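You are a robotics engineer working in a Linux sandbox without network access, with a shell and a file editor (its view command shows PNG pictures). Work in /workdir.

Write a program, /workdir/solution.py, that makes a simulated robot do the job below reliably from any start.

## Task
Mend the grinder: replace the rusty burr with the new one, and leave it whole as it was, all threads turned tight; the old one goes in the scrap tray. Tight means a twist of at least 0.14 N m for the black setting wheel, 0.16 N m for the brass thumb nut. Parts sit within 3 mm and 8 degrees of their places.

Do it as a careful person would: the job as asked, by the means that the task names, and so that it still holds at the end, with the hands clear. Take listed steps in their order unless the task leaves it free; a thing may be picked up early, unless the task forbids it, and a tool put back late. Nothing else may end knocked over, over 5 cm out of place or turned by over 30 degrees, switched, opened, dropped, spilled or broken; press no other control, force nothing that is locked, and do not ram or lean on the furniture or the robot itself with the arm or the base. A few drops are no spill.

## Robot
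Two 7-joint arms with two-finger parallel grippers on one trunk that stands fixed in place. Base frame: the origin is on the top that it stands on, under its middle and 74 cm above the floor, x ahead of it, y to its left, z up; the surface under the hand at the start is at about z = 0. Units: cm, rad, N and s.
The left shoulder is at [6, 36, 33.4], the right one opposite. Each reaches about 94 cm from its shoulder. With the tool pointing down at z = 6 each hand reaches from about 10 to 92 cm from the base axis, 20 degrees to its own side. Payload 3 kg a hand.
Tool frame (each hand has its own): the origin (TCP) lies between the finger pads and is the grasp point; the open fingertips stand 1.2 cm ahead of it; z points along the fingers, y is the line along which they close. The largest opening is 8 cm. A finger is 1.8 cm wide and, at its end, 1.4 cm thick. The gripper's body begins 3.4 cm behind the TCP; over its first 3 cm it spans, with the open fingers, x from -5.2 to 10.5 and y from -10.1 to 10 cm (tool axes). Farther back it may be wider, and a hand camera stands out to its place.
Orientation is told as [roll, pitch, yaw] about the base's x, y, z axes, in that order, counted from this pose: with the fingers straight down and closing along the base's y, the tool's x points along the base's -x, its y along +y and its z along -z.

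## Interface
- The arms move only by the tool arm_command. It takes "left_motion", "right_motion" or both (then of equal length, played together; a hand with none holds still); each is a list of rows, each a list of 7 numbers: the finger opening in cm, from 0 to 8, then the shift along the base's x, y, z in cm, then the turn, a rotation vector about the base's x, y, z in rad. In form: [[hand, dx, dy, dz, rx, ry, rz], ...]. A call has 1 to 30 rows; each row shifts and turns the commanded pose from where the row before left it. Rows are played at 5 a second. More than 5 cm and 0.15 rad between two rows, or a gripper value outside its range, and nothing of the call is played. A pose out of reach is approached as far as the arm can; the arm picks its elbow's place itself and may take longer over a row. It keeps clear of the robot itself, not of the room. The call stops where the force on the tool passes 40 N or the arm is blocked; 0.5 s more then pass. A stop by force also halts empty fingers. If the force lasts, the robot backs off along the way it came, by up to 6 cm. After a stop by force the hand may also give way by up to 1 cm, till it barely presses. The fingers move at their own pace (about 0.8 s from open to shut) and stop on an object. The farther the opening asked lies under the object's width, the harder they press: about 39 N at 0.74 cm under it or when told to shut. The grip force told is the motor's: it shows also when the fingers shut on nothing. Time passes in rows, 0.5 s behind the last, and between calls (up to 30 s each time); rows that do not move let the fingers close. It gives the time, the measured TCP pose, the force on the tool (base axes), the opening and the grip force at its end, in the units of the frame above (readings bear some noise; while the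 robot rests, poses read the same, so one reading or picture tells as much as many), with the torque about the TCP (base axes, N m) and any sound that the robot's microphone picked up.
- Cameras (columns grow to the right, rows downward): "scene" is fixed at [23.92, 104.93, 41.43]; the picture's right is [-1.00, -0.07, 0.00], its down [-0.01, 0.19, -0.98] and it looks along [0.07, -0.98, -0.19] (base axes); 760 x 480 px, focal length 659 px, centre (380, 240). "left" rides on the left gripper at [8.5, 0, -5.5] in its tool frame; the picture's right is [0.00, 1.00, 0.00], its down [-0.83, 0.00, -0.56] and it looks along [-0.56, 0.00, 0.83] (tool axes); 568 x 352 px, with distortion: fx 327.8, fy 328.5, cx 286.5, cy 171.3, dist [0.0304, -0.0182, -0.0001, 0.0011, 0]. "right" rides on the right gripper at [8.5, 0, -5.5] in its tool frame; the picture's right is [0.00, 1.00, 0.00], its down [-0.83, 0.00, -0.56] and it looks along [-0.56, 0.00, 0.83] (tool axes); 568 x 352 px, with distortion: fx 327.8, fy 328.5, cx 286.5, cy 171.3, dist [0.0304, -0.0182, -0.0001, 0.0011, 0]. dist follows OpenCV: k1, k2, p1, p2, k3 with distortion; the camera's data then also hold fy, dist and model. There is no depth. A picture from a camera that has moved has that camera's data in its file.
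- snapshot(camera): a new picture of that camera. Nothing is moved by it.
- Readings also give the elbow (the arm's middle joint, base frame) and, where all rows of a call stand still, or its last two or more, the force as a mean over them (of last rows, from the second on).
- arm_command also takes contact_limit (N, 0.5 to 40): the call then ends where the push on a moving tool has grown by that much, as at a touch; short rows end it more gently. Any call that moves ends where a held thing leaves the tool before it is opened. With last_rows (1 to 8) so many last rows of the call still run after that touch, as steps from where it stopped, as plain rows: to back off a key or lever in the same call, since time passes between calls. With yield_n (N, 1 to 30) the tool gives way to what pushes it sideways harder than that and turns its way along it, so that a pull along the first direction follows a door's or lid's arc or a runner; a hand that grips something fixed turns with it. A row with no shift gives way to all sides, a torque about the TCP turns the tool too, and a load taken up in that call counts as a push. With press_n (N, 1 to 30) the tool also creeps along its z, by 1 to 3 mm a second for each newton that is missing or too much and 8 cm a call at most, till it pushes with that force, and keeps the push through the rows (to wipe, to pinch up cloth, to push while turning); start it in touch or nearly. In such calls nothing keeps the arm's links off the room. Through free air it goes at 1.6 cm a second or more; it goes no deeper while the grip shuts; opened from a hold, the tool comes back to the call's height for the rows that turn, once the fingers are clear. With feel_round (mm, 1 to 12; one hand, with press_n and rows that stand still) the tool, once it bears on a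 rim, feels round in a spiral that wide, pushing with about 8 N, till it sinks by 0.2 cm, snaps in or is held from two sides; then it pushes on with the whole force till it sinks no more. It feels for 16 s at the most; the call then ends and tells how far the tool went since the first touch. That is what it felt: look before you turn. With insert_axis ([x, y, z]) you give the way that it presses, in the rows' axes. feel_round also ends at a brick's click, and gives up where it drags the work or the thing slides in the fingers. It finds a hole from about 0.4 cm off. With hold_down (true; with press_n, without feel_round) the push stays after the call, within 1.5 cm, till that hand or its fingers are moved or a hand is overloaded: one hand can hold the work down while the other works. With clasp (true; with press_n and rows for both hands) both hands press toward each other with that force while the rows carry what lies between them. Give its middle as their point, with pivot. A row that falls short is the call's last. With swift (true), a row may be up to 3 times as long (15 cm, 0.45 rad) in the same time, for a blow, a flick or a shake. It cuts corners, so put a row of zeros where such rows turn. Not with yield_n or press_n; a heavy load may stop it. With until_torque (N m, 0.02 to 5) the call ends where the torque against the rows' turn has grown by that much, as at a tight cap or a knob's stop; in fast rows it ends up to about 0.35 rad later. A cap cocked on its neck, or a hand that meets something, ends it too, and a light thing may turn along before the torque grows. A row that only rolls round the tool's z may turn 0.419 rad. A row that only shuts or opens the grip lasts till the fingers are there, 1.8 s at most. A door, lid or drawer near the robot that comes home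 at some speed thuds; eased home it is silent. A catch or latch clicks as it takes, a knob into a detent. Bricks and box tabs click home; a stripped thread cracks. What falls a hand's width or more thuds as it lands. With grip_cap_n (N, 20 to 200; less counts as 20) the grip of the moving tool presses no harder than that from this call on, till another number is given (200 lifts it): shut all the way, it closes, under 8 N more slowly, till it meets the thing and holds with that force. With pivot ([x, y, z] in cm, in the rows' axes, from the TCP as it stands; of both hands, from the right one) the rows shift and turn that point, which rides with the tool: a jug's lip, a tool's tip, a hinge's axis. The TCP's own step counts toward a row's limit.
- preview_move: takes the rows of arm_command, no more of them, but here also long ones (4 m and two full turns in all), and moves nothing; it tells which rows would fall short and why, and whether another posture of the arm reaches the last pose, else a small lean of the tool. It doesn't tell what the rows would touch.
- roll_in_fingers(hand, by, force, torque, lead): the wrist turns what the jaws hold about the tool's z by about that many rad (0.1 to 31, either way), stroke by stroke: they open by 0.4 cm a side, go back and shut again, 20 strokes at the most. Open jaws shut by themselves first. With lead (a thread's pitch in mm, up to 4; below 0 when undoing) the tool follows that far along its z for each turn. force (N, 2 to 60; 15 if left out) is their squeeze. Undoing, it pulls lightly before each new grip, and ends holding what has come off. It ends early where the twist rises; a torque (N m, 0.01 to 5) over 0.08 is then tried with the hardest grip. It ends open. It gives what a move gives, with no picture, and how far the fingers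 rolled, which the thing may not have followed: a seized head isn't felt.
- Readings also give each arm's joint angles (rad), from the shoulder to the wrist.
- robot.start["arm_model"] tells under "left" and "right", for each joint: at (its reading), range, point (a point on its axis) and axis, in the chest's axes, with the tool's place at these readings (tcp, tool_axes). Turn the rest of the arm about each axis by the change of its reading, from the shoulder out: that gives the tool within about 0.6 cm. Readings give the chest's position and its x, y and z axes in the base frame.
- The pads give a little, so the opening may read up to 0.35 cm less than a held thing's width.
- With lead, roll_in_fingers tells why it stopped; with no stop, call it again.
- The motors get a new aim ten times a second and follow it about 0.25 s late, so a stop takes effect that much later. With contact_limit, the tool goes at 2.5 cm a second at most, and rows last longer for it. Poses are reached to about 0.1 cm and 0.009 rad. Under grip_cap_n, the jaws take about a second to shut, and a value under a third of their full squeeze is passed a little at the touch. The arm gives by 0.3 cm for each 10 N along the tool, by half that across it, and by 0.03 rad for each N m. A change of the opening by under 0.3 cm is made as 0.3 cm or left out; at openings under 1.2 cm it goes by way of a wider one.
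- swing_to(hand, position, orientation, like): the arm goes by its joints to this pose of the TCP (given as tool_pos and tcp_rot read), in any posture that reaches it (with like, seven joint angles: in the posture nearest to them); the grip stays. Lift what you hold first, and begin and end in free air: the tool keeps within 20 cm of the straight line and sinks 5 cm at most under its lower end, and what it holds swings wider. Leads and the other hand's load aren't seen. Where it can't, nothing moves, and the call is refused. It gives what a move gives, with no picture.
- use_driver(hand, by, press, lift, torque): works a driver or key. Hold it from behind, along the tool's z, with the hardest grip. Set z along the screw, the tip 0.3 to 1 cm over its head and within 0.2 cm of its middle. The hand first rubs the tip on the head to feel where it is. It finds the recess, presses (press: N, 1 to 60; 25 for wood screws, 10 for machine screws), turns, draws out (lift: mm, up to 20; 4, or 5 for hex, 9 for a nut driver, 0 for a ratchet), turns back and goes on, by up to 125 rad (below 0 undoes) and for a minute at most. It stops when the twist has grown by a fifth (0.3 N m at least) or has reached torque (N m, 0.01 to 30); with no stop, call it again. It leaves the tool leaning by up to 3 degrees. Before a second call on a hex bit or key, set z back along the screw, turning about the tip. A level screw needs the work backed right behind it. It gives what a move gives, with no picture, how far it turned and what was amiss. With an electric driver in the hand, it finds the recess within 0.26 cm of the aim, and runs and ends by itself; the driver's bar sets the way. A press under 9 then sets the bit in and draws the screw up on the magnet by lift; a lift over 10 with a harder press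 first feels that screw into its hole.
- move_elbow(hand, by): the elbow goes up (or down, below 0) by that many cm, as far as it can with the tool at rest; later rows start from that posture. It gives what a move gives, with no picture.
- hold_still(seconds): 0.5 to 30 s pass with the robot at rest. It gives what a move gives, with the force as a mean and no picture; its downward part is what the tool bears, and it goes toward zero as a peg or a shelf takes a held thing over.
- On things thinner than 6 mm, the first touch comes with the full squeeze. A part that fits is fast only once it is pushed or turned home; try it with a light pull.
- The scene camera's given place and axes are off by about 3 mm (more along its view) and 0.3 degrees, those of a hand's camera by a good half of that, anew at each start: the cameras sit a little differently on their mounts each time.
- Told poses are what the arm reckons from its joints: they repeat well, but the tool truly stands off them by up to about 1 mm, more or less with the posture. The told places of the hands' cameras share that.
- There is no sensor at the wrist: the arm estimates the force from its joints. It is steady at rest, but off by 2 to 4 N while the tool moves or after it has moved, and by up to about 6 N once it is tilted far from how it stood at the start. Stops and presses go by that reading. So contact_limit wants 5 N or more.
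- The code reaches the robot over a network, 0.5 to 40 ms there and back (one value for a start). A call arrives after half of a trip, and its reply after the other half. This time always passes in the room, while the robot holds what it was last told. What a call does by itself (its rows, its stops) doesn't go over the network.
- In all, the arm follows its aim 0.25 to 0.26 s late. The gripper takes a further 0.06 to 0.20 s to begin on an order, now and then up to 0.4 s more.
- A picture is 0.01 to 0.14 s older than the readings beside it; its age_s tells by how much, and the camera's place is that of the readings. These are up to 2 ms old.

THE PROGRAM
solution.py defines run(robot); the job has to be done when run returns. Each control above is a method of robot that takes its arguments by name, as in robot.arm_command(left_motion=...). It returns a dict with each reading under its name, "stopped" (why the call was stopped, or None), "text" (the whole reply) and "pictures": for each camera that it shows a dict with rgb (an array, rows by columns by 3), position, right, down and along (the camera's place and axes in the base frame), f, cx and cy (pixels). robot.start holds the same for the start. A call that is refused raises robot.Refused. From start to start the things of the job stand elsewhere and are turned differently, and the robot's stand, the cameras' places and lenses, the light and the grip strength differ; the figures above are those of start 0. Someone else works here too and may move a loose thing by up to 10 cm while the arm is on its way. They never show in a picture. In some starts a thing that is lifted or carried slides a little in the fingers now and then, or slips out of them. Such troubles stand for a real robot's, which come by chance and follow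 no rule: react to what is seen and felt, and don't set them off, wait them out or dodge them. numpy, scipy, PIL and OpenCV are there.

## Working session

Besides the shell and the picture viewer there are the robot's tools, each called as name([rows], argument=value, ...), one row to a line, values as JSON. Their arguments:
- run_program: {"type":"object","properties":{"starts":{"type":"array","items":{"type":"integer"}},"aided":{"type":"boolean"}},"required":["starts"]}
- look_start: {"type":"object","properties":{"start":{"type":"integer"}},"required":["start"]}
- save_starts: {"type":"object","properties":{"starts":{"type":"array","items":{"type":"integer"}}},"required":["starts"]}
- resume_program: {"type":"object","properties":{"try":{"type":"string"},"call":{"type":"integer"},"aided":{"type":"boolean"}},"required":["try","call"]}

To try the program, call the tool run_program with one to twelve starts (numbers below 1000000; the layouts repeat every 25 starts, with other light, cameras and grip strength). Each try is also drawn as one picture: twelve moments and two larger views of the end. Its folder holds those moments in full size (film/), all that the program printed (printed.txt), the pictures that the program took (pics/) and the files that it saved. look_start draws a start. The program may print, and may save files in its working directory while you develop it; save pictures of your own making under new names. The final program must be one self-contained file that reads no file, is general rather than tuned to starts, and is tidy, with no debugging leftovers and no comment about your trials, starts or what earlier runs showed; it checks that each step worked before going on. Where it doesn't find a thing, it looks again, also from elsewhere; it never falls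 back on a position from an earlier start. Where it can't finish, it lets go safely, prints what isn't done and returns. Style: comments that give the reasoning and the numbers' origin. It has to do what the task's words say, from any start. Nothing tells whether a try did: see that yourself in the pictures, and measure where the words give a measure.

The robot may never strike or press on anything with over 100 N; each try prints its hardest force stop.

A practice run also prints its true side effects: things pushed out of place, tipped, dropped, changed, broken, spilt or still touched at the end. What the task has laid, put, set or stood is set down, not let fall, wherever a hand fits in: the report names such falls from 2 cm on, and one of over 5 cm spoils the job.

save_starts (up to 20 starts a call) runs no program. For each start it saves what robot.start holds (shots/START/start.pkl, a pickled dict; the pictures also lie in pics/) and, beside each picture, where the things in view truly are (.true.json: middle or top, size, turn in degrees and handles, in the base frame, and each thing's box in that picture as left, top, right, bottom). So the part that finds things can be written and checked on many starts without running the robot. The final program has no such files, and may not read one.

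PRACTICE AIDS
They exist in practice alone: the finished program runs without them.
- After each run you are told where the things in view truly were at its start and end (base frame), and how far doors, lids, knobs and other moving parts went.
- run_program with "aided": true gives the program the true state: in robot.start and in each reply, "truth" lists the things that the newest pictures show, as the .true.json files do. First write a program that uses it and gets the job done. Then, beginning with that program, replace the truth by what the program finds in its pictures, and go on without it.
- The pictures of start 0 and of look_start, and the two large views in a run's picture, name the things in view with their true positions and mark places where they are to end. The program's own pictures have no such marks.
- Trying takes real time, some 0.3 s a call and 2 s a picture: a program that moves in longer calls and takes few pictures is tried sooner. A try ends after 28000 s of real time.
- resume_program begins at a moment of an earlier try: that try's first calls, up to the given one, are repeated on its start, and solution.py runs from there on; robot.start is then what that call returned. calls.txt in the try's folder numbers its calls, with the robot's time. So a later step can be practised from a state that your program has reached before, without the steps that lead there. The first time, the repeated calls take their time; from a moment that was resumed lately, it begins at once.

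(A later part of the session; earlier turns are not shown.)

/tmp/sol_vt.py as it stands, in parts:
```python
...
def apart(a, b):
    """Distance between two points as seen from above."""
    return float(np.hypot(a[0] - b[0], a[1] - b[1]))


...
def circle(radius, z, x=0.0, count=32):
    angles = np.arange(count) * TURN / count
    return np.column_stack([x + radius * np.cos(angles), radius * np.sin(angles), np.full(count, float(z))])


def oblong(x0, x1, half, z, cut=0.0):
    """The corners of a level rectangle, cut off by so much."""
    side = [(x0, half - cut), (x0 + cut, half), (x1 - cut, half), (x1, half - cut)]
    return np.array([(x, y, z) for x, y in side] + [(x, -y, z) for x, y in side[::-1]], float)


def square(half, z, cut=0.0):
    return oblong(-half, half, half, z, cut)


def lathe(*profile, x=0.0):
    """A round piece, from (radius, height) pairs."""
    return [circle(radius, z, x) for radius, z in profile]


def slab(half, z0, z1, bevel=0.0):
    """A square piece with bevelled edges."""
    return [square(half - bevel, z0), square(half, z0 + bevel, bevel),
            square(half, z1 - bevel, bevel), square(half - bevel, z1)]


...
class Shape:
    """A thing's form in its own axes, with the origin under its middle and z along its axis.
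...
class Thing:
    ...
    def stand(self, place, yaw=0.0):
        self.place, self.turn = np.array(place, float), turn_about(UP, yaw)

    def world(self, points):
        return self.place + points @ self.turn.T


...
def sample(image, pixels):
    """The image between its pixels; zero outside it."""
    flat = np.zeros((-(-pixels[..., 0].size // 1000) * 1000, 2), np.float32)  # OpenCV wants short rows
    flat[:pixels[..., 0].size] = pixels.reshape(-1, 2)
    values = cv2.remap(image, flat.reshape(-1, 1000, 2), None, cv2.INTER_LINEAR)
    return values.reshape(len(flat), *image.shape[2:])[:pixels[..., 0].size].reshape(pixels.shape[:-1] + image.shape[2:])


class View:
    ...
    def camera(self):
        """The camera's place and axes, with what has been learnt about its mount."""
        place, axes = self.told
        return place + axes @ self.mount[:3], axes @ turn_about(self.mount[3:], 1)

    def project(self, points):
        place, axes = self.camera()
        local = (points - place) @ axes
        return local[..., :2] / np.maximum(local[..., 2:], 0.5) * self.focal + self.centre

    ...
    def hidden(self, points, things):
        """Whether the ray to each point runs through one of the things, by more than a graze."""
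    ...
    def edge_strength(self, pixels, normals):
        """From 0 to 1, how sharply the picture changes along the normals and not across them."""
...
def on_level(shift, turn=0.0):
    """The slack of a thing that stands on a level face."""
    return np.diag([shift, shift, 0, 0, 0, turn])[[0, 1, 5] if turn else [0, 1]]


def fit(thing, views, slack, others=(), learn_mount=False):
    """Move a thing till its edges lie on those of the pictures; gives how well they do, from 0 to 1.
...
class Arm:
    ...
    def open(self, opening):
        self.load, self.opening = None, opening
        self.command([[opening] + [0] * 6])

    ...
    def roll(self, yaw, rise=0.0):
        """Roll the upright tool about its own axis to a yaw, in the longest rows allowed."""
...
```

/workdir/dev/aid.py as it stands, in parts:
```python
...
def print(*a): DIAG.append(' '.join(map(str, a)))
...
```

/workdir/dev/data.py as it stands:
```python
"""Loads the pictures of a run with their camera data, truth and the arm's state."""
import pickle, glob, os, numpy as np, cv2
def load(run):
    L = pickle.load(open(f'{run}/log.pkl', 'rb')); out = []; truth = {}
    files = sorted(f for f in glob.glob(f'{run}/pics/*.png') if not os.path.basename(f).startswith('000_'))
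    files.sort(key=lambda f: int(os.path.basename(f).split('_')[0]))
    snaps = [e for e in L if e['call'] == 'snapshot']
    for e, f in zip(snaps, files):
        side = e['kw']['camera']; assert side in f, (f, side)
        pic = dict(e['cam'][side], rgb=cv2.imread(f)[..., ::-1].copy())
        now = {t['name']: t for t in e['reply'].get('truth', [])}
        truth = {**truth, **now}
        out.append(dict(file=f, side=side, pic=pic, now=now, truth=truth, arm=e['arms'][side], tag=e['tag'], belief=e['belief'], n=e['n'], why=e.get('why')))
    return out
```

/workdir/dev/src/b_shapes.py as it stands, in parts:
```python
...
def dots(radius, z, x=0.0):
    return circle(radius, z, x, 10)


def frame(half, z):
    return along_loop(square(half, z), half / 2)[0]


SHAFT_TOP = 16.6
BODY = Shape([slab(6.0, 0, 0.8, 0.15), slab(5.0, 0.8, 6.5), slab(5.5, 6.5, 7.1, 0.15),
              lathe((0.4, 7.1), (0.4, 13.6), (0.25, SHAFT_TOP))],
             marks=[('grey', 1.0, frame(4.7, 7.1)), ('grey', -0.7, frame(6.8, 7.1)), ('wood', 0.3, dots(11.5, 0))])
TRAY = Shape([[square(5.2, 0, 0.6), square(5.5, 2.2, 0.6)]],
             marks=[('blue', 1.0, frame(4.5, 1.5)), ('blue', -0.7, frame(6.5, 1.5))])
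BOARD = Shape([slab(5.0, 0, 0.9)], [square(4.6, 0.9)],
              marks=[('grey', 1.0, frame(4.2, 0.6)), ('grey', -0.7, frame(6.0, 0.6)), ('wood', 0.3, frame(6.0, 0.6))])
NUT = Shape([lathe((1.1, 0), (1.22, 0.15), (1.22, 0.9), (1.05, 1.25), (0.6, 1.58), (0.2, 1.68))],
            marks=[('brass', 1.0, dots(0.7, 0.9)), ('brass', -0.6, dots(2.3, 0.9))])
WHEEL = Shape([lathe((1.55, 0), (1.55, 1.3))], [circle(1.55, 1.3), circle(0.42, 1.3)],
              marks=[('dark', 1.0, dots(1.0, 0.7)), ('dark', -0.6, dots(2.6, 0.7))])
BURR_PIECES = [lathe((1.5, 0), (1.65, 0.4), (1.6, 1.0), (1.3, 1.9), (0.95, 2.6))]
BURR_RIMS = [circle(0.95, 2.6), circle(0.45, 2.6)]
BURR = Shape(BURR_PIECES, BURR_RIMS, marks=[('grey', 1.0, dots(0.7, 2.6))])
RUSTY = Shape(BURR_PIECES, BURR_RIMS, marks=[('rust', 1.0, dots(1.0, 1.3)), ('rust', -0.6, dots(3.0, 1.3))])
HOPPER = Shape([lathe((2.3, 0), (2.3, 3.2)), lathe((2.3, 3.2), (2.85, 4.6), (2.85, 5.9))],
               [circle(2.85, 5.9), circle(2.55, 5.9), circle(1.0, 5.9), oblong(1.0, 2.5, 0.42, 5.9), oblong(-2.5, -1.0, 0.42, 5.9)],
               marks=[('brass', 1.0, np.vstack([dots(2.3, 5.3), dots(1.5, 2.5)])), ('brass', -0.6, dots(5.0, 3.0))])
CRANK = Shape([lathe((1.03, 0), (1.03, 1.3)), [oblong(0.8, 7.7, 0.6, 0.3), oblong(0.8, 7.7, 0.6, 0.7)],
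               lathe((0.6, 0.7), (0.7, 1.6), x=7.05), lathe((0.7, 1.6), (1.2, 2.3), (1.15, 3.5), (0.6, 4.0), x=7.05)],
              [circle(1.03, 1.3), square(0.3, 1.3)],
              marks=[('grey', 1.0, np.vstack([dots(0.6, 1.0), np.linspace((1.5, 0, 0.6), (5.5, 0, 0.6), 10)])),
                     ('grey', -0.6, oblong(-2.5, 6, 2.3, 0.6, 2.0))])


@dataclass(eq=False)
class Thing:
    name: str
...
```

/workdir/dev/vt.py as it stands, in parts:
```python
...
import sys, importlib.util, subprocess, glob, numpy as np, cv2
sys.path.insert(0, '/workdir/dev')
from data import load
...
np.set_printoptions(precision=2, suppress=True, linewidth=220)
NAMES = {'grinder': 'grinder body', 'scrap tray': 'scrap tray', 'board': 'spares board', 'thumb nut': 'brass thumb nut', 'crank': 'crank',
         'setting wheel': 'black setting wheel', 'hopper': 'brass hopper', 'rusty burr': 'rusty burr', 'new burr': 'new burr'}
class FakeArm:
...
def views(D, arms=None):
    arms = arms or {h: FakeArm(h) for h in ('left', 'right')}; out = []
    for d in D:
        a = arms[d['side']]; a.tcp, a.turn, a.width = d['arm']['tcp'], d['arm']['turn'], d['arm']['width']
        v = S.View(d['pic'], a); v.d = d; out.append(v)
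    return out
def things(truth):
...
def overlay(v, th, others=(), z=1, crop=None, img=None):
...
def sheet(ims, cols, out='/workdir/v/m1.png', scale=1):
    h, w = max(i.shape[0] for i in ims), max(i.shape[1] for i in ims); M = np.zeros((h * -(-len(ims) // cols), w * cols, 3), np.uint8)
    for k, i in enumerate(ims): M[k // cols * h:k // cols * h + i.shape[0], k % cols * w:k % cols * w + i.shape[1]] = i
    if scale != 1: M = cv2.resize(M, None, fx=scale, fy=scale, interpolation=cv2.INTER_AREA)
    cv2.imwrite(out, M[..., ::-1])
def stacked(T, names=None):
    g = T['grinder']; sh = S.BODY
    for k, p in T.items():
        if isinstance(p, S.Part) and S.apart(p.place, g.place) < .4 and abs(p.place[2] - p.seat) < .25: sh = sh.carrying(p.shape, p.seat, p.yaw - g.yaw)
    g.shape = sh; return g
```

View /workdir/v/m1.png

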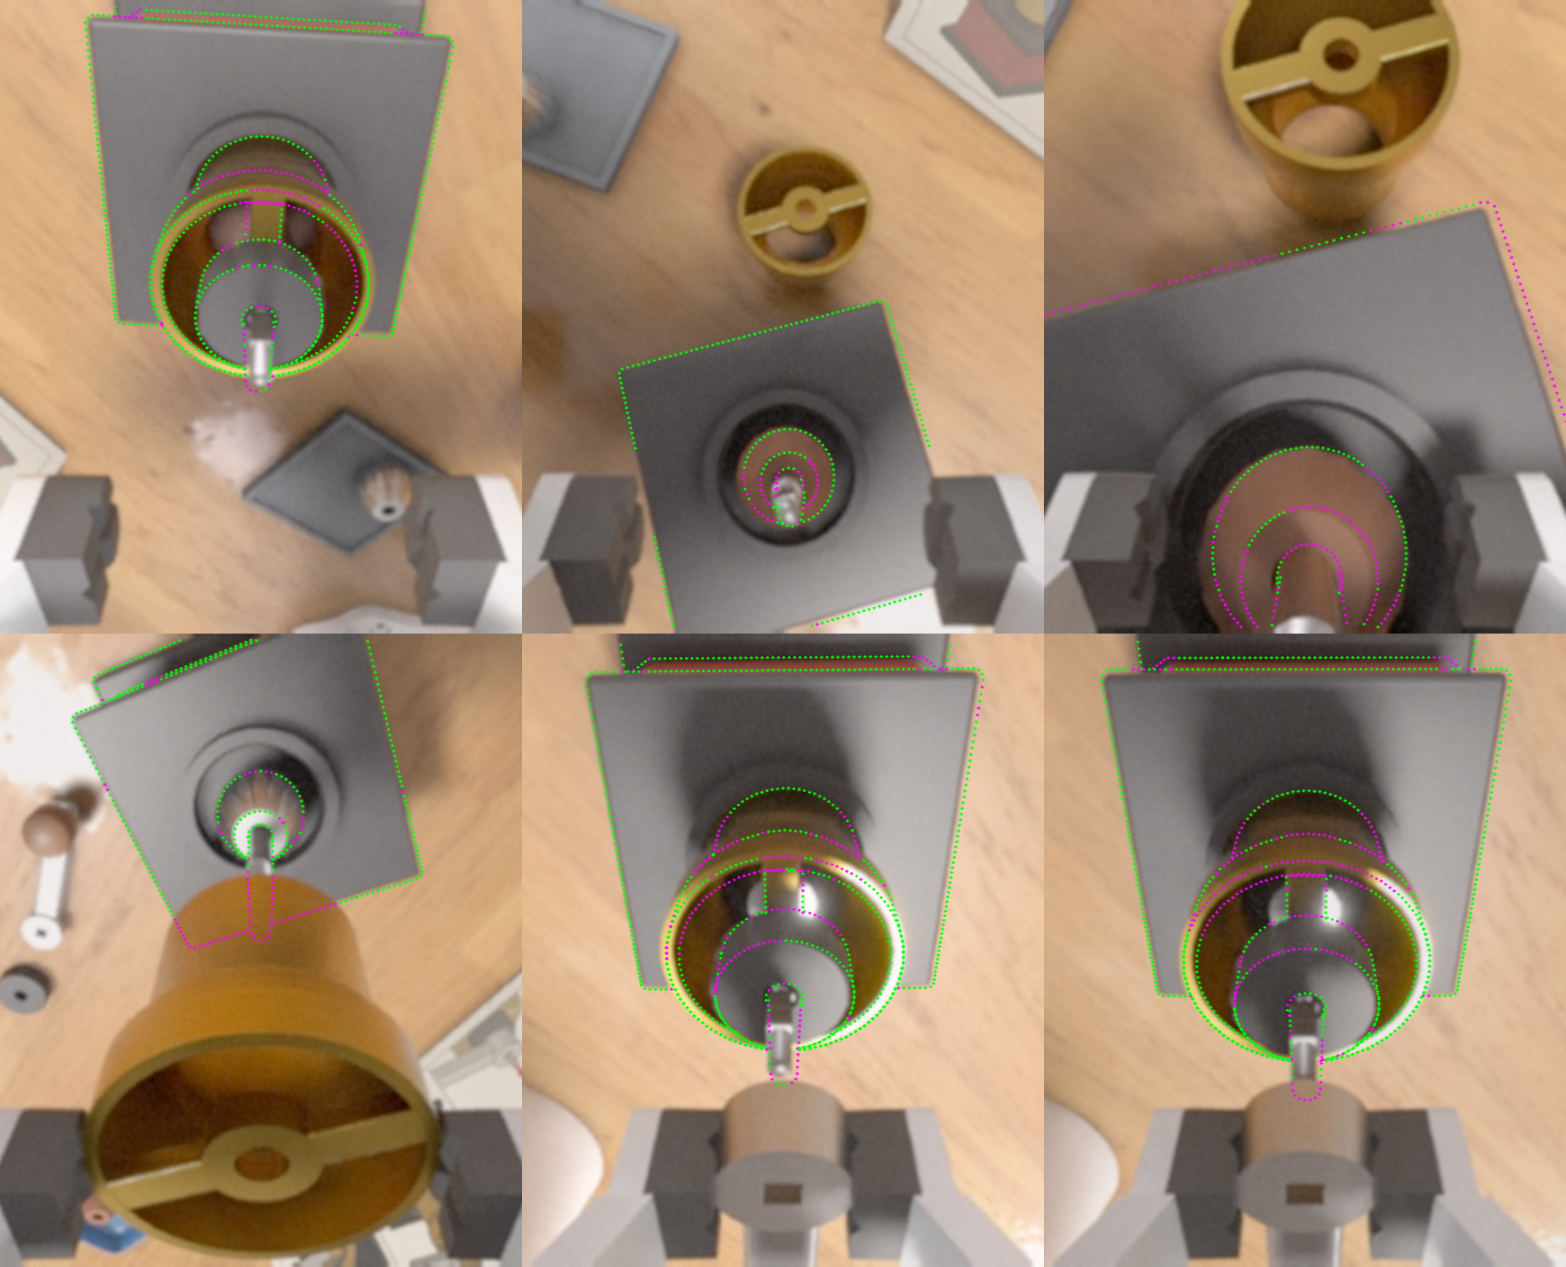

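```bash
cd /workdir; cat > dev/bundle.py <<'E'
"""Joint refinement of shape dimensions, camera mounts and poses over stored aided pictures."""
import sys; sys.path.insert(0,'/workdir/dev')
from vt import *
import pickle, os
from sol import lathe, slab, square, circle, oblong
P0=dict(bh=6.0,bz=0.8,xh=5.0,ph=5.45,pz0=6.5,pz1=7.1,bev=.15,cr=3.0,cz=7.7,ci=2.4,sr=.38,s2=.27,st=16.55,
 n0=1.15,n1=1.22,nz1=.15,nz2=1.0,n3=1.1,nz3=1.3,n4=.75,nz4=1.58,n5=.25,nz5=1.72,
 wr=1.5,wh=1.25,wi=.42, b0=1.6,b1=1.75,bz1=.3,b2=1.72,bz2=1.0,b3=1.35,bz3=1.9,b4=.95,bh_=2.6,bi=.45,
 h0=2.3,h1=2.3,hz1=3.2,h2=2.85,hz2=4.6,h3=2.85,hh=5.9,hi=2.55,hb=1.0,hw=.42,ho=.45,
 kr=1.03,kh=1.3,kz0=.5,kz1=.9,kw=.6,kx=7.7,kk=7.05,k0=.6,k1=.7,kz2=1.6,k2=1.15,kz3=2.3,k3=1.15,kz4=3.4,k4=.6,kz5=3.9,kq=.3,
 trh=5.5,trz=2.2,tr0=5.2,trc=.6,tri=5.2, boh=5.0,boz=.9,boi=4.6,
 seat_nut=15.6,seat_crank=14.3,seat_wheel=13.0,seat_hopper=7.1,seat_burr=7.7)
def build(P):
    g=type('P',(),P)
    burr=([lathe((g.b0,0),(g.b1,g.bz1),(g.b2,g.bz2),(g.b3,g.bz3),(g.b4,g.bh_))],[circle(g.b4,g.bh_),circle(g.bi,g.bh_)])
    return {'grinder':([slab(g.bh,0,g.bz,g.bev),slab(g.xh,g.bz,g.pz0),slab(g.ph,g.pz0,g.pz1,g.bev),lathe((g.sr,7.1),(g.sr,14.3),(g.s2,g.st))],[circle(g.cr,g.cz),circle(g.ci,g.cz)]),
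    'thumb nut':([lathe((g.n0,0),(g.n1,g.nz1),(g.n1,g.nz2),(g.n3,g.nz3),(g.n4,g.nz4),(g.n5,g.nz5))],[]),
    'setting wheel':([lathe((g.wr,0),(g.wr,g.wh))],[circle(g.wr,g.wh),circle(g.wi,g.wh)]),
    'new burr':burr,'rusty burr':burr,
    'hopper':([lathe((g.h0,0),(g.h1,g.hz1)),lathe((g.h1,g.hz1),(g.h2,g.hz2),(g.h3,g.hh))],[circle(g.h3,g.hh),circle(g.hi,g.hh),circle(g.hb,g.hh),circle(g.ho,g.hh),oblong(1,2.5,g.hw,g.hh),oblong(-2.5,-1,g.hw,g.hh)]),
    'crank':([lathe((g.kr,0),(g.kr,g.kh)),[oblong(.8,g.kx,g.kw,g.kz0),oblong(.8,g.kx,g.kw,g.kz1)],lathe((g.k0,g.kz1),(g.k1,g.kz2),x=g.kk),lathe((g.k1,g.kz2),(g.k2,g.kz3),(g.k3,g.kz4),(g.k4,g.kz5),x=g.kk)],[circle(g.kr,g.kh),square(g.kq,g.kh)]),
    'scrap tray':([[square(g.tr0,0,g.trc),square(g.trh,g.trz,g.trc)]],[square(g.tri,g.trz,g.trc)]),
    'board':([slab(g.boh,0,g.boz)],[square(g.boi,g.boz)])}
SEAT={'thumb nut':'seat_nut','crank':'seat_crank','setting wheel':'seat_wheel','hopper':'seat_hopper','rusty burr':'seat_burr','new burr':'seat_burr'}
keys=list(P0); P=dict(P0)
if os.path.exists('/tmp/P.pkl'): P.update({k:v for k,v in pickle.load(open('/tmp/P.pkl','rb')).items() if k in P})
VAR={}; X={}; SIG={}
def var(key,init,sig):
    if key not in VAR: VAR[key]=len(keys)+len(VAR); X[key]=[init,init]; SIG[key]=sig
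    return key
OBS=[]
for run in sorted(glob.glob('/workdir/runs/025_*')+glob.glob('/workdir/runs/021_start44')):
    D=load(run); V=views(D)
    for i,(d,v) in enumerate(zip(D,V)):
        v.colours=v.rgb=None
        if i<4 and i%2==0: continue
        T=things(d['truth']); g=T.get('grinder')
        if g is None: continue
        gk=(run,'g',*np.round(g.place,2),round(g.yaw,3)); items=[]
        for n,t in T.items():
            seen=NAMES[n] in d['now']; held=d['arm']['load']==n
            k=(run,n,*np.round(t.place,2),round(t.yaw,3) if n in('crank','hopper','scrap tray','board') else 0)
            on=n in SEAT and S.apart(t.place,g.place)<.4 and abs(t.place[2]-t.seat)<.16 and not held
            if n=='grinder': k=gk
            use=(seen or on) and t.true_tilt<2 and not held and (on or t.place[2]<.7)
            if not(seen or on or held): continue
            xy=gk if on else k
            items.append(dict(n=n,use=use,on=on,z=t.place[2] if not use or t.place[2]>.25 else 0.,
               x=var(xy+('x',),(g if on else t).place[0],.15),y=var(xy+('y',),(g if on else t).place[1],.15),yaw=var(k+('yaw',),t.yaw,.015)))
        OBS.append((v,items,[var((run,d['side'],j),0.,.2 if j<3 else .004) for j in range(6)]))
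print(len(OBS),len(VAR))
def verts(pr): return np.vstack([np.vstack(p) for p in pr[0]]+list(pr[1]))
steps=np.arange(-14,15)/2
for it in range(int(sys.argv[1])):
    B=build(P); SH={n:S.Shape(*B[n]) for n in B}; VV={n:verts(B[n]) for n in B}; dV={n:[] for n in B}
    for k in keys:
        B2=build({**P,k:P[k]+.01})
        for n in B: dV[n].append((verts(B2[n])-VV[n])*100)
    dV={n:np.array(a) for n,a in dV.items()}
    N=len(keys)+len(VAR); H=np.zeros((N,N)); b=np.zeros(N); Q={}
    for v,items,mk in OBS:
        v.mount[:]=[X[k][0] for k in mk]; ths=[]
        for o in items:
            t=S.Thing(o['n'],SH[o['n']]); t.stand([X[o['x']][0],X[o['y']][0],P[SEAT[o['n']]] if o['on'] else o['z']],X[o['yaw']][0]); ths.append(t)
        for o,t in zip(items,ths):
            if not o['use']: continue
            W=t.world(VV[o['n']]); px=v.project(W)
            if np.abs(px).max()>3000: continue
            loops=[]; a=0
            for c in t.shape.corners: loops.append(a+cv2.convexHull(px[a:a+len(c)].astype(np.float32),returnPoints=False)[:,0]); a+=len(c)
            for r in t.shape.rims: loops.append(a+np.arange(len(r))); a+=len(r)
            I0,I1,SHR=[],[],[]
            for l in loops:
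                m=np.roll(l,-1); L=np.linalg.norm(px[m]-px[l],axis=1); e=np.cumsum(L); n=int(np.clip(e[-1]/4,8,200)); mk_=(np.arange(n)+.5)*e[-1]/n; s=np.searchsorted(e,mk_)
                I0.append(l[s]); I1.append(m[s]); SHR.append(1-(e[s]-mk_)/L[s])
            I0,I1,SHR=map(np.concatenate,(I0,I1,SHR)); pts=W[I0]+SHR[:,None]*(W[I1]-W[I0]); p=v.project(pts)
            nr=(px[I1]-px[I0])@[[0,-1],[1,0]]; nr/=np.linalg.norm(nr,axis=1,keepdims=True)
            ok=np.flatnonzero(S.sample(v.clear,p)>.99)
            if len(ok)<10: continue
            ok=ok[~v.hidden(pts[ok],ths)]
            if len(ok)<10: continue
            I0,I1,SHR,pts,p,nr=(q[ok] for q in (I0,I1,SHR,pts,p,nr))
            E=v.edge_strength(p[:,None]+steps[:,None]*nr[:,None],nr[:,None]); sig=max(1.3,3-.4*it) if len(sys.argv)<3 else 1.3
            pull=E**4*np.exp(-.5*(steps/sig)**2); mass=pull.sum(1)+1e-9; w=mass/(mass+.2); res=pull@steps/mass
            Q.setdefault(o['n']+'*'*o['on'],[]).append(E[:,14].mean())
            G=np.column_stack([((v.project(pts+.01*e)-p)*nr).sum(1)*100 for e in np.eye(3)])
            dv=dV[o['n']]; JP=np.einsum('kij,ij->ik',dv[:,I0]+SHR[:,None]*(dv[:,I1]-dv[:,I0]),G@t.turn)
            if o['on']: JP[:,keys.index(SEAT[o['n']])]+=G[:,2]
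            JM=[]
            for j in range(6):
                v.mount[j]+=1e-3; JM.append(((v.project(pts)-p)*nr).sum(1)*1e3); v.mount[j]-=1e-3
            J=np.column_stack([JP,G[:,0],G[:,1],(G*np.cross(S.UP,pts-t.place)).sum(1)*(o['n'] in('grinder','crank','hopper','scrap tray','board')),*JM])
            ix=list(range(len(keys)))+[VAR[k] for k in (o['x'],o['y'],o['yaw'],*mk)]
            H[np.ix_(ix,ix)]+=(J.T*w)@J*.25; b[ix]+=(J.T*w)@res*.25
    for i,k in enumerate(keys): H[i,i]+=1/.03**2; b[i]+=(P0[k]-P[k])/.03**2*.3
    for k,i in VAR.items(): H[i,i]+=4/SIG[k]**2; b[i]+=4*(X[k][1]-X[k][0])/SIG[k]**2
    dx=1.6*np.linalg.solve(H,b)
    for i,k in enumerate(keys): P[k]+=dx[i]
    for k,i in VAR.items(): X[k][0]+=dx[i]
    print(it,{k:round(float(np.mean(q)),2) for k,q in Q.items()},flush=True)
print({k:round(float(x),2) for k,x in P.items()}); pickle.dump(P,open('/tmp/P.pkl','wb'))
M={}
for k in VAR:
    if len(k)==3: M.setdefault(k[:2],[]).append(X[k][0])
pickle.dump(M,open('/workdir/v/mounts.pkl','wb'))
A=np.array(list(M.values()))*[1,1,1,57,57,57]; print('mount mean',A.mean(0),'sd',A.std(0))
E
rm -f /tmp/P.pkl; free -g | head -2; time python3 dev/bundle.py 12 2>&1 | cut -c1-1500 | (head -2; tail -4)
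```

```text
               total        used        free      shared  buff/cache   available
Mem:               3           0           3           0           0           3
536 1051
0 {'grinder': 0.5, 'thumb nut*': 0.47, 'crank*': 0.47, 'setting wheel*': 0.41, 'hopper*': 0.5, 'scrap tray': 0.59, 'board': 0.51, 'new burr': 0.47, 'thumb nut': 0.5, 'setting wheel': 0.55, 'hopper': 0.48, 'rusty burr*': 0.37, 'rusty burr': 0.58, 'new burr*': 0.47}
t': 15.6, 'seat_crank': 14.22, 'seat_wheel': 13.01, 'seat_hopper': 7.12, 'seat_burr': 7.74}
mount mean [-0.01  0.03  0.06 -0.08  0.06 -0.02] sd [0.11 0.1  0.14 0.11 0.11 0.1 ]
real	3m39.559s
user	6m18.650s
sys	0m5.115s
```

```bash
cd /workdir; time python3 dev/bundle.py 6 fine > /tmp/b.txt 2>&1; tail -3 /tmp/b.txt | cut -c1-1500
```

```text
5 {'grinder': 0.7, 'thumb nut*': 0.64, 'crank*': 0.65, 'setting wheel*': 0.55, 'hopper*': 0.66, 'scrap tray': 0.73, 'board': 0.6, 'new burr': 0.59, 'thumb nut': 0.64, 'setting wheel': 0.73, 'hopper': 0.67, 'rusty burr*': 0.58, 'rusty burr': 0.76, 'new burr*': 0.6}
{'bh': 5.95, 'bz': 1.26, 'xh': 4.9, 'ph': 5.5, 'pz0': 6.69, 'pz1': 7.0, 'bev': 0.16, 'cr': 2.6, 'cz': 7.85, 'ci': 2.59, 'sr': 0.38, 's2': 0.2, 'st': 16.45, 'n0': 1.19, 'n1': 1.24, 'nz1': 0.18, 'nz2': 1.12, 'n3': 1.12, 'nz3': 1.34, 'n4': 0.89, 'nz4': 1.6, 'n5': 0.25, 'nz5': 1.72, 'wr': 1.54, 'wh': 1.21, 'wi': 0.42, 'b0': 1.7, 'b1': 1.69, 'bz1': 0.31, 'b2': 1.7, 'bz2': 1.11, 'b3': 1.31, 'bz3': 1.88, 'b4': 0.96, 'bh_': 2.52, 'bi': 0.45, 'h0': 2.42, 'h1': 2.26, 'hz1': 3.19, 'h2': 2.67, 'hz2': 4.72, 'h3': 2.7, 'hh': 5.77, 'hi': 2.7, 'hb': 1.01, 'hw': 0.41, 'ho': 0.44, 'kr': 1.09, 'kh': 1.27, 'kz0': 0.84, 'kz1': 0.89, 'kw': 0.7, 'kx': 7.98, 'kk': 7.11, 'k0': 0.6, 'k1': 0.74, 'kz2': 1.09, 'k2': 1.19, 'kz3': 2.19, 'k3': 1.17, 'kz4': 3.52, 'k4':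 0.71, 'kz5': 3.91, 'kq': 0.3, 'trh': 5.42, 'trz': 2.05, 'tr0': 5.3, 'trc': 0.75, 'tri': 5.43, 'boh': 5.06, 'boz': 0.44, 'boi': 4.74, 'seat_nut': 15.6, 'seat_crank': 14.22, 'seat_wheel': 13.01, 'seat_hopper': 7.12, 'seat_burr': 7.74}
mount mean [-0.01  0.02  0.05 -0.09  0.05 -0.02] sd [0.1  0.1  0.14 0.1  0.12 0.1 ]
real	2m22.724s
user	3m43.025s
sys	0m5.452s
```

```bash
cd /workdir; python3 - <<'E'
import pickle
P=pickle.load(open('/tmp/P.pkl','rb'))
P.update(h3=2.85,h2=2.83,hh=5.85,hi=2.62,cr=3.05,cz=7.8,ci=2.58,kz0=.7,kz1=1.0,kw=.62,trh=5.5,tri=5.25,trz=2.15,boz=.85,boh=5.0,boi=4.6,kz2=1.4)
pickle.dump(P,open('/tmp/P.pkl','wb'))
s=open('dev/bundle.py').read()
s=s.replace("for i,k in enumerate(keys): H[i,i]+=1/.03**2; b[i]+=(P0[k]-P[k])/.03**2*.3","for i,k in enumerate(keys): H[i,i]+=1/.03**2+1e9*(k in('h3','trh','boz','cr'))")
s=s.replace("if np.abs(px).max()>3000: continue","if np.abs(px).max()>3000 or np.linalg.norm(W.mean(0)-v.camera()[0])>(22 if o['n'] in SEAT else 45): continue")
s=s.replace("else 1.3\n","else 1.0\n")
s=s.replace("OBS=[]\n","OBS=[]; M0=pickle.load(open('/workdir/v/mounts.pkl','rb'))\n")
s=s.replace("print(len(OBS),len(VAR))","for k in VAR:\n    if len(k)==3: X[k][0]=M0[k[:2]][k[2]]\nprint(len(OBS),len(VAR))")
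s=s.replace("sig=max(1.3,3-.4*it) if len(sys.argv)<3 else 1.0","sig=2.5 if it<2 else 1.0")
s=s.replace("+1e9*(k in('h3','trh','boz','cr'))","+1e9*(it<3 or k in('h3','trh','boz','cr'))")
open('dev/bundle.py','w').write(s)
E
python3 dev/bundle.py 11 fine > /tmp/b.txt 2>&1; tail -3 /tmp/b.txt | cut -c1-1500
```

```text
10 {'grinder': 0.66, 'board': 0.63, 'thumb nut*': 0.63, 'crank*': 0.65, 'setting wheel*': 0.55, 'hopper*': 0.56, 'thumb nut': 0.62, 'setting wheel': 0.71, 'scrap tray': 0.73, 'hopper': 0.59, 'rusty burr*': 0.6, 'rusty burr': 0.75, 'new burr': 0.59, 'new burr*': 0.59}
{'bh': 5.92, 'bz': 1.3, 'xh': 4.87, 'ph': 5.46, 'pz0': 6.8, 'pz1': 7.03, 'bev': 0.15, 'cr': 3.05, 'cz': 7.84, 'ci': 2.56, 'sr': 0.38, 's2': 0.21, 'st': 16.49, 'n0': 1.13, 'n1': 1.23, 'nz1': 0.21, 'nz2': 1.19, 'n3': 1.14, 'nz3': 1.37, 'n4': 0.92, 'nz4': 1.63, 'n5': 0.25, 'nz5': 1.72, 'wr': 1.53, 'wh': 1.24, 'wi': 0.42, 'b0': 1.65, 'b1': 1.65, 'bz1': 0.32, 'b2': 1.67, 'bz2': 1.33, 'b3': 1.37, 'bz3': 1.91, 'b4': 0.95, 'bh_': 2.58, 'bi': 0.45, 'h0': 2.38, 'h1': 2.34, 'hz1': 3.34, 'h2': 2.93, 'hz2': 5.67, 'h3': 2.85, 'hh': 5.79, 'hi': 2.68, 'hb': 1.0, 'hw': 0.4, 'ho': 0.43, 'kr': 1.09, 'kh': 1.26, 'kz0': 0.88, 'kz1': 0.86, 'kw': 0.69, 'kx': 7.94, 'kk': 7.06, 'k0': 0.61, 'k1': 0.71, 'kz2': 1.45, 'k2': 1.17, 'kz3': 2.08, 'k3': 1.16, 'kz4': 3.48, 'k4': 0.9, 'kz5': 3.76, 'kq': 0.3, 'trh': 5.5, 'trz': 2.02, 'tr0': 5.25, 'trc': 0.73, 'tri': 5.36, 'boh': 4.97, 'boz': 0.85, 'boi': 4.52, 'seat_nut': 15.6, 'seat_crank': 14.29, 'seat_wheel': 13.04, 'seat_hopper': 7.16, 'seat_burr': 7.74}
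mount mean [ 0.    0.04  0.05 -0.08  0.05 -0.02] sd [0.1  0.11 0.12 0.13 0.08 0.1 ]
```

```bash
cd /workdir; python3 - <<'E'
s=open('dev/src/b_shapes.py').read()
a=s.index("SHAFT_TOP = 16.6"); b=s.index("@dataclass(eq=False)\nclass Thing")
s=s[:a]+'''SHAFT_TOP = 16.6
BODY = Shape([slab(5.93, 0, 1.3, 0.15), slab(4.88, 1.3, 6.72), slab(5.47, 6.72, 7.04, 0.15),
              lathe((0.38, 7.1), (0.38, 14.3), (0.21, 16.5))], [circle(2.57, 7.84)],
             marks=[('grey', 1.0, frame(4.7, 7.1)), ('grey', -0.7, frame(6.8, 7.1)), ('wood', 0.3, dots(11.5, 0))])
TRAY = Shape([[square(5.25, 0, 0.73), square(5.45, 2.05, 0.73)]],
             marks=[('blue', 1.0, frame(4.5, 1.5)), ('blue', -0.7, frame(6.5, 1.5))])
BOARD = Shape([slab(4.97, 0, 0.85)], [square(4.52, 0.85)],
              marks=[('grey', 1.0, frame(4.2, 0.6)), ('grey', -0.7, frame(6.0, 0.6)), ('wood', 0.3, frame(6.0, 0.6))])
NUT = Shape([lathe((1.15, 0), (1.23, 0.2), (1.23, 1.17), (1.14, 1.37), (0.91, 1.62), (0.25, 1.72))],
            marks=[('brass', 1.0, dots(0.7, 0.9)), ('brass', -0.6, dots(2.3, 0.9))])
WHEEL = Shape([lathe((1.53, 0), (1.53, 1.24))], [circle(1.53, 1.24), circle(0.42, 1.24), circle(0.42, 0)],
              marks=[('dark', 1.0, dots(1.0, 0.7)), ('dark', -0.6, dots(2.6, 0.7))])
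BURR_PIECES = [lathe((1.67, 0), (1.68, 1.25), (1.36, 1.9), (0.95, 2.57))]
BURR_RIMS = [circle(0.95, 2.57), circle(0.45, 2.57), circle(0.45, 0)]
BURR = Shape(BURR_PIECES, BURR_RIMS, marks=[('grey', 1.0, dots(0.7, 2.6))])
RUSTY = Shape(BURR_PIECES, BURR_RIMS, marks=[('rust', 1.0, dots(1.0, 1.3)), ('rust', -0.6, dots(3.0, 1.3))])
HOPPER = Shape([lathe((2.38, 0), (2.34, 3.3)), lathe((2.34, 3.3), (2.9, 5.8))],
               [circle(2.9, 5.8), circle(2.66, 5.8), circle(1.0, 5.8), circle(0.43, 5.8),
                oblong(1.0, 2.6, 0.4, 5.8), oblong(-2.6, -1.0, 0.4, 5.8)],
               marks=[('brass', 1.0, np.vstack([dots(2.3, 5.3), dots(1.5, 2.5)])), ('brass', -0.6, dots(5.0, 3.0))])
CRANK = Shape([lathe((1.08, 0), (1.08, 1.27)), [oblong(0.8, 7.9, 0.64, 0.75), oblong(0.8, 7.9, 0.64, 1.0)],
               lathe((0.6, 1.0), (0.72, 1.45), (1.17, 2.1), (1.16, 3.48), (0.8, 3.85), x=7.08)],
              [circle(1.08, 1.27), square(0.3, 1.27)],
              marks=[('grey', 1.0, np.vstack([dots(0.6, 1.0), np.linspace((1.5, 0, 0.9), (5.5, 0, 0.9), 10)])),
                     ('grey', -0.6, oblong(-2.5, 6, 2.3, 0.6, 2.0))])


'''+s[b:]
open('dev/src/b_shapes.py','w').write(s)
E
cat >> dev/vt.py <<'E'
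import pickle
def calibrated(run):
    D=load(run); V=views(D); M=pickle.load(open('/workdir/v/mounts.pkl','rb'))
    for v in V: v.mount[:]=M.get((run,v.d['side']),0)
    return D,V
E
cat > /tmp/s2.py <<'E'
import sys; sys.path.insert(0,'/workdir/dev')
from vt import *
D,V=calibrated('/workdir/runs/025_start32')
T=things(D[8]['truth']); g=stacked(T)
print(S.fit(g,V[4:9],S.on_level(.3,.03)), V[4].mount*[1,1,1,57,57,57], g.place)
ims=[]
for i,n,z in ((10,'thumb nut',2.4),(11,'thumb nut',4),(43,'thumb nut',3),(14,'crank',1.7),(44,'crank',1.1),(9,'crank',1.5),(34,'setting wheel',3),(17,'setting wheel',4),(30,'hopper',1.5),(20,'hopper',2.2),(24,'rusty burr',4),(26,'new burr',2.6)):
    T=things(D[i]['truth']); t=T[n]
    if t.place[2]>5: t.stand(np.append(g.place[:2],t.seat),t.yaw)
    else: print(n,'%.2f'%S.fit(t,[V[i]],S.on_level(.2,.05*(n in('crank','hopper')))), t.place-things(D[i]['truth'])[n].place)
    ims.append(overlay(V[i],t,z=z,crop=190))
sheet(ims,4,scale=.85)
E
python3 /tmp/s2.py
```

```text
0.6877399723596874 [ 0.18  0.16  0.18 -0.2  -0.13  0.21] [17.58 15.69  0.  ]
thumb nut 0.55 [ 0.11 -0.05  0.  ]
thumb nut 0.64 [ 0.08 -0.05  0.  ]
crank 0.69 [0.11 0.02 0.  ]
setting wheel 0.69 [ 0.17 -0.07  0.  ]
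setting wheel 0.73 [ 0.21 -0.05  0.  ]
hopper 0.60 [0.16 0.04 0.  ]
hopper 0.61 [ 0.17 -0.    0.  ]
rusty burr 0.76 [0.13 0.05 0.  ]
new burr 0.50 [-0.12 -0.04  0.  ]
```

View /workdir/v/m1.png

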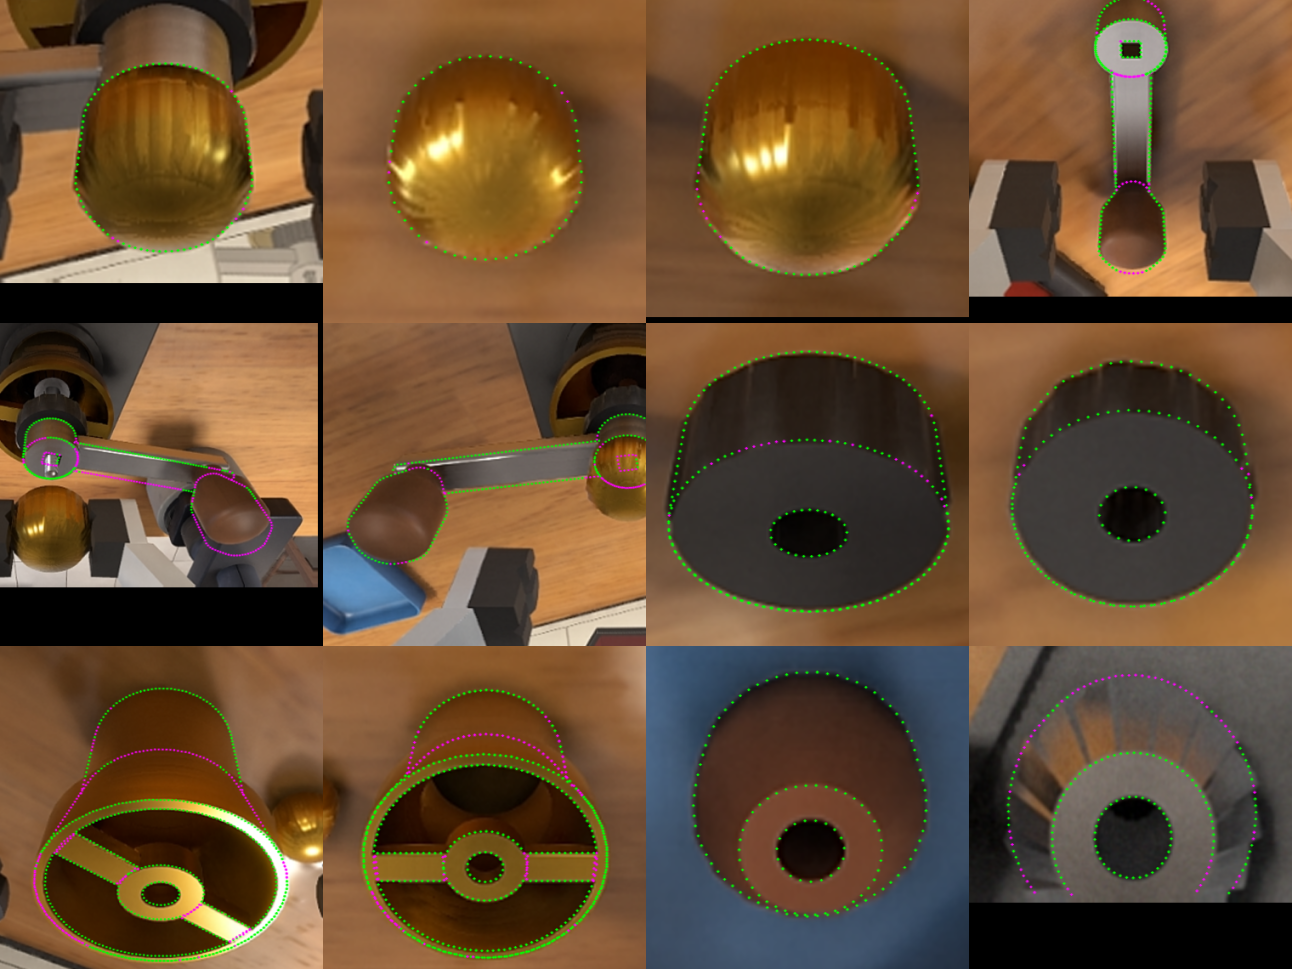

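```bash
cd /workdir; python3 - <<'E'
s=open('dev/src/b_shapes.py').read()
s=s.replace("lathe((2.34, 3.3), (2.9, 5.8))],\n               [circle(2.9, 5.8)","lathe((2.34, 3.3), (2.82, 4.7), (2.86, 5.8))],\n               [circle(2.86, 5.8)")
open('dev/src/b_shapes.py','w').write(s)
E
grep -H -E "slid|found|slipped|moved|not where" runs/025_*/diag.txt runs/021_*/diag.txt | sed -e "s/runs\///; s/\/diag.txt//; s/'name': '[a-z ]*', //; s/'size'[^]]*], //" | cut -c1-190 | head -50
python3 - <<'E'
import pickle,glob,numpy as np
for run in sorted(glob.glob('/workdir/runs/025_*')):
    L=pickle.load(open(run+'/log.pkl','rb')); last={}; out=[]
    for e in L:
        for t in e['reply'].get('truth',[]):
            n=t['name']
            if n in('grinder body','scrap tray','spares board','spice grinder leaflet') and n in last:
                d=np.hypot(*(np.array(t['centre'])-last[n]['centre'])[:2]); dy=t['yaw']-last[n]['yaw']
                if d>.25 or abs(dy)>1.5: out.append((e['n'],e['tag'][:22],n[:7],round(d,1),dy))
            if n=='crank' and t['centre'][2]<3 and ('ct',t['tilt']) not in out: out.append(('ct',t['tilt']))
            last[n]=t
    print(run[-2:],out)
E
```

```text
025_start27:the thumb nut slipped out of the fingers; looking again
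025_start27:   found thumb nut was [29.  -6.2 17.9] {'centre': [27.4, -24.3, 1.3], 'yaw': 14.0, 'tilt': 90, 'foot_top_z': [-0.5, 3.0], 'n': 93}
025_start29:   found new burr was [16.3  7.2  0.6] {'centre': [16.6, 7.0, 1.9], 'yaw': -99.0, 'tilt': 0, 'foot_top_z': [0.6, 3.2], 'n': 217}
025_start29:   slid [ 0.09  0.48 -0.03] 1
025_start29:the new burr has slid; looking again
025_start29:   found new burr was [24.3 19.4  0. ] {'centre': [24.3, 19.4, 1.3], 'yaw': -89.0, 'tilt': 0, 'foot_top_z': [0.0, 2.6], 'n': 266}
025_start31:the hopper slipped out of the fingers; looking again
025_start31:   found hopper was [28.9  5.1  3.1] {'centre': [34.4, -9.1, 2.9], 'yaw': 93.0, 'tilt': 180, 'foot_top_z': [0.0, 5.9], 'n': 259}
025_start34:   found crank was [ 28.8 -22.9  -0.1] {'centre': [25.7, -21.1, 1.9], 'yaw': 150.0, 'tilt': 2, 'foot_top_z': [-0.2, 4.1], 'n': 370}
025_start34:   slid [0.15 0.15 0.17] 2
025_start34:the crank has slid; looking again
025_start34:   found crank was [ 29.  -27.   -0.1] {'centre': [27.2, -30.1, 1.9], 'yaw': -121.0, 'tilt': 2, 'foot_top_z': [-0.2, 4.1], 'n': 404}
025_start36:the setting wheel slipped out of the fingers; looking again
025_start36:   found setting wheel was [ 23.  -11.8  13.8] {'centre': [23.0, -11.8, 14.2], 'yaw': -160.0, 'tilt': 0, 'foot_top_z': [13.5, 14.8], 'n': 163}
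025_start36:the hopper has moved; looking again
025_start36:the hopper slipped out of the fingers; looking again
025_start36:   found hopper was [33.1 -7.1  2.9] {'centre': [32.6, -0.7, 2.7], 'yaw': -56.0, 'tilt': 83, 'foot_top_z': [-0.7, 6.2], 'n': 324}
025_start37:the crank slipped out of the fingers; looking again
025_start37:   found crank was [16.9 13.  17.9] {'centre': [22.1, -2.6, 1.9], 'yaw': 104.0, 'tilt': 2, 'foot_top_z': [-0.2, 4.1], 'n': 115}
025_start37:the hopper slipped out of the fingers; looking again
025_start37:   found hopper was [34.  -4.   2.9] {'centre': [32.7, 12.0, 2.6], 'yaw': 103.0, 'tilt': 83, 'foot_top_z': [-1.6, 6.9], 'n': 294}
025_start43:   found thumb nut was [ 38.4 -23.9   0. ] {'centre': [38.4, -23.9, 0.9], 'yaw': -36.0, 'tilt': 0, 'foot_top_z': [0.0, 1.7], 'n': 390}
025_start46:   found new burr was [15.4  7.6  0.6] {'centre': [15.3, 7.6, 1.9], 'yaw': 125.0, 'tilt': 0, 'foot_top_z': [0.6, 3.2], 'n': 219}
021_start26:   found new burr was [11.5  5.5  0.6] {'centre': [11.5, 5.5, 1.9], 'yaw': -62.0, 'tilt': 0, 'foot_top_z': [0.6, 3.2], 'n': 223}
021_start26:   found hopper was [ 22.  -22.7   0. ] {'centre': [22.0, -22.7, 2.9], 'yaw': -100.0, 'tilt': 0, 'foot_top_z': [0.0, 5.9], 'n': 277}
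021_start26:the setting wheel is not where it was; looking again
021_start26:   found setting wheel was [ 41.  -15.9   0. ] {'centre': [43.3, -8.2, 0.6], 'yaw': -162.0, 'tilt': 0, 'foot_top_z': [0.0, 1.3], 'n': 320}
27 []
29 [('ct', 2), (242, 'put on the new burr', 'spares ', np.float64(0.8), -1.0)]
31 [('ct', 2)]
32 [('ct', 2)]
34 [('ct', 2)]
36 [('ct', 2), (178, 'take off the setting w', 'grinder', np.float64(0.0), 2.0), (186, 'take off the setting w', 'grinder', np.float64(0.0), 2.0), (190, 'take off the setting w', 'grinder', np.float64(0.0), 3.0), (194, 'take off the setting w', 'grinder', np.float64(0.1), 3.0)]
37 [('ct', 2), ('ct', 1)]
40 [('ct', 2)]
41 [('ct', 2)]
43 [('ct', 2)]
46 [('ct', 2)]
49 [('ct', 1), ('ct', 2)]
```

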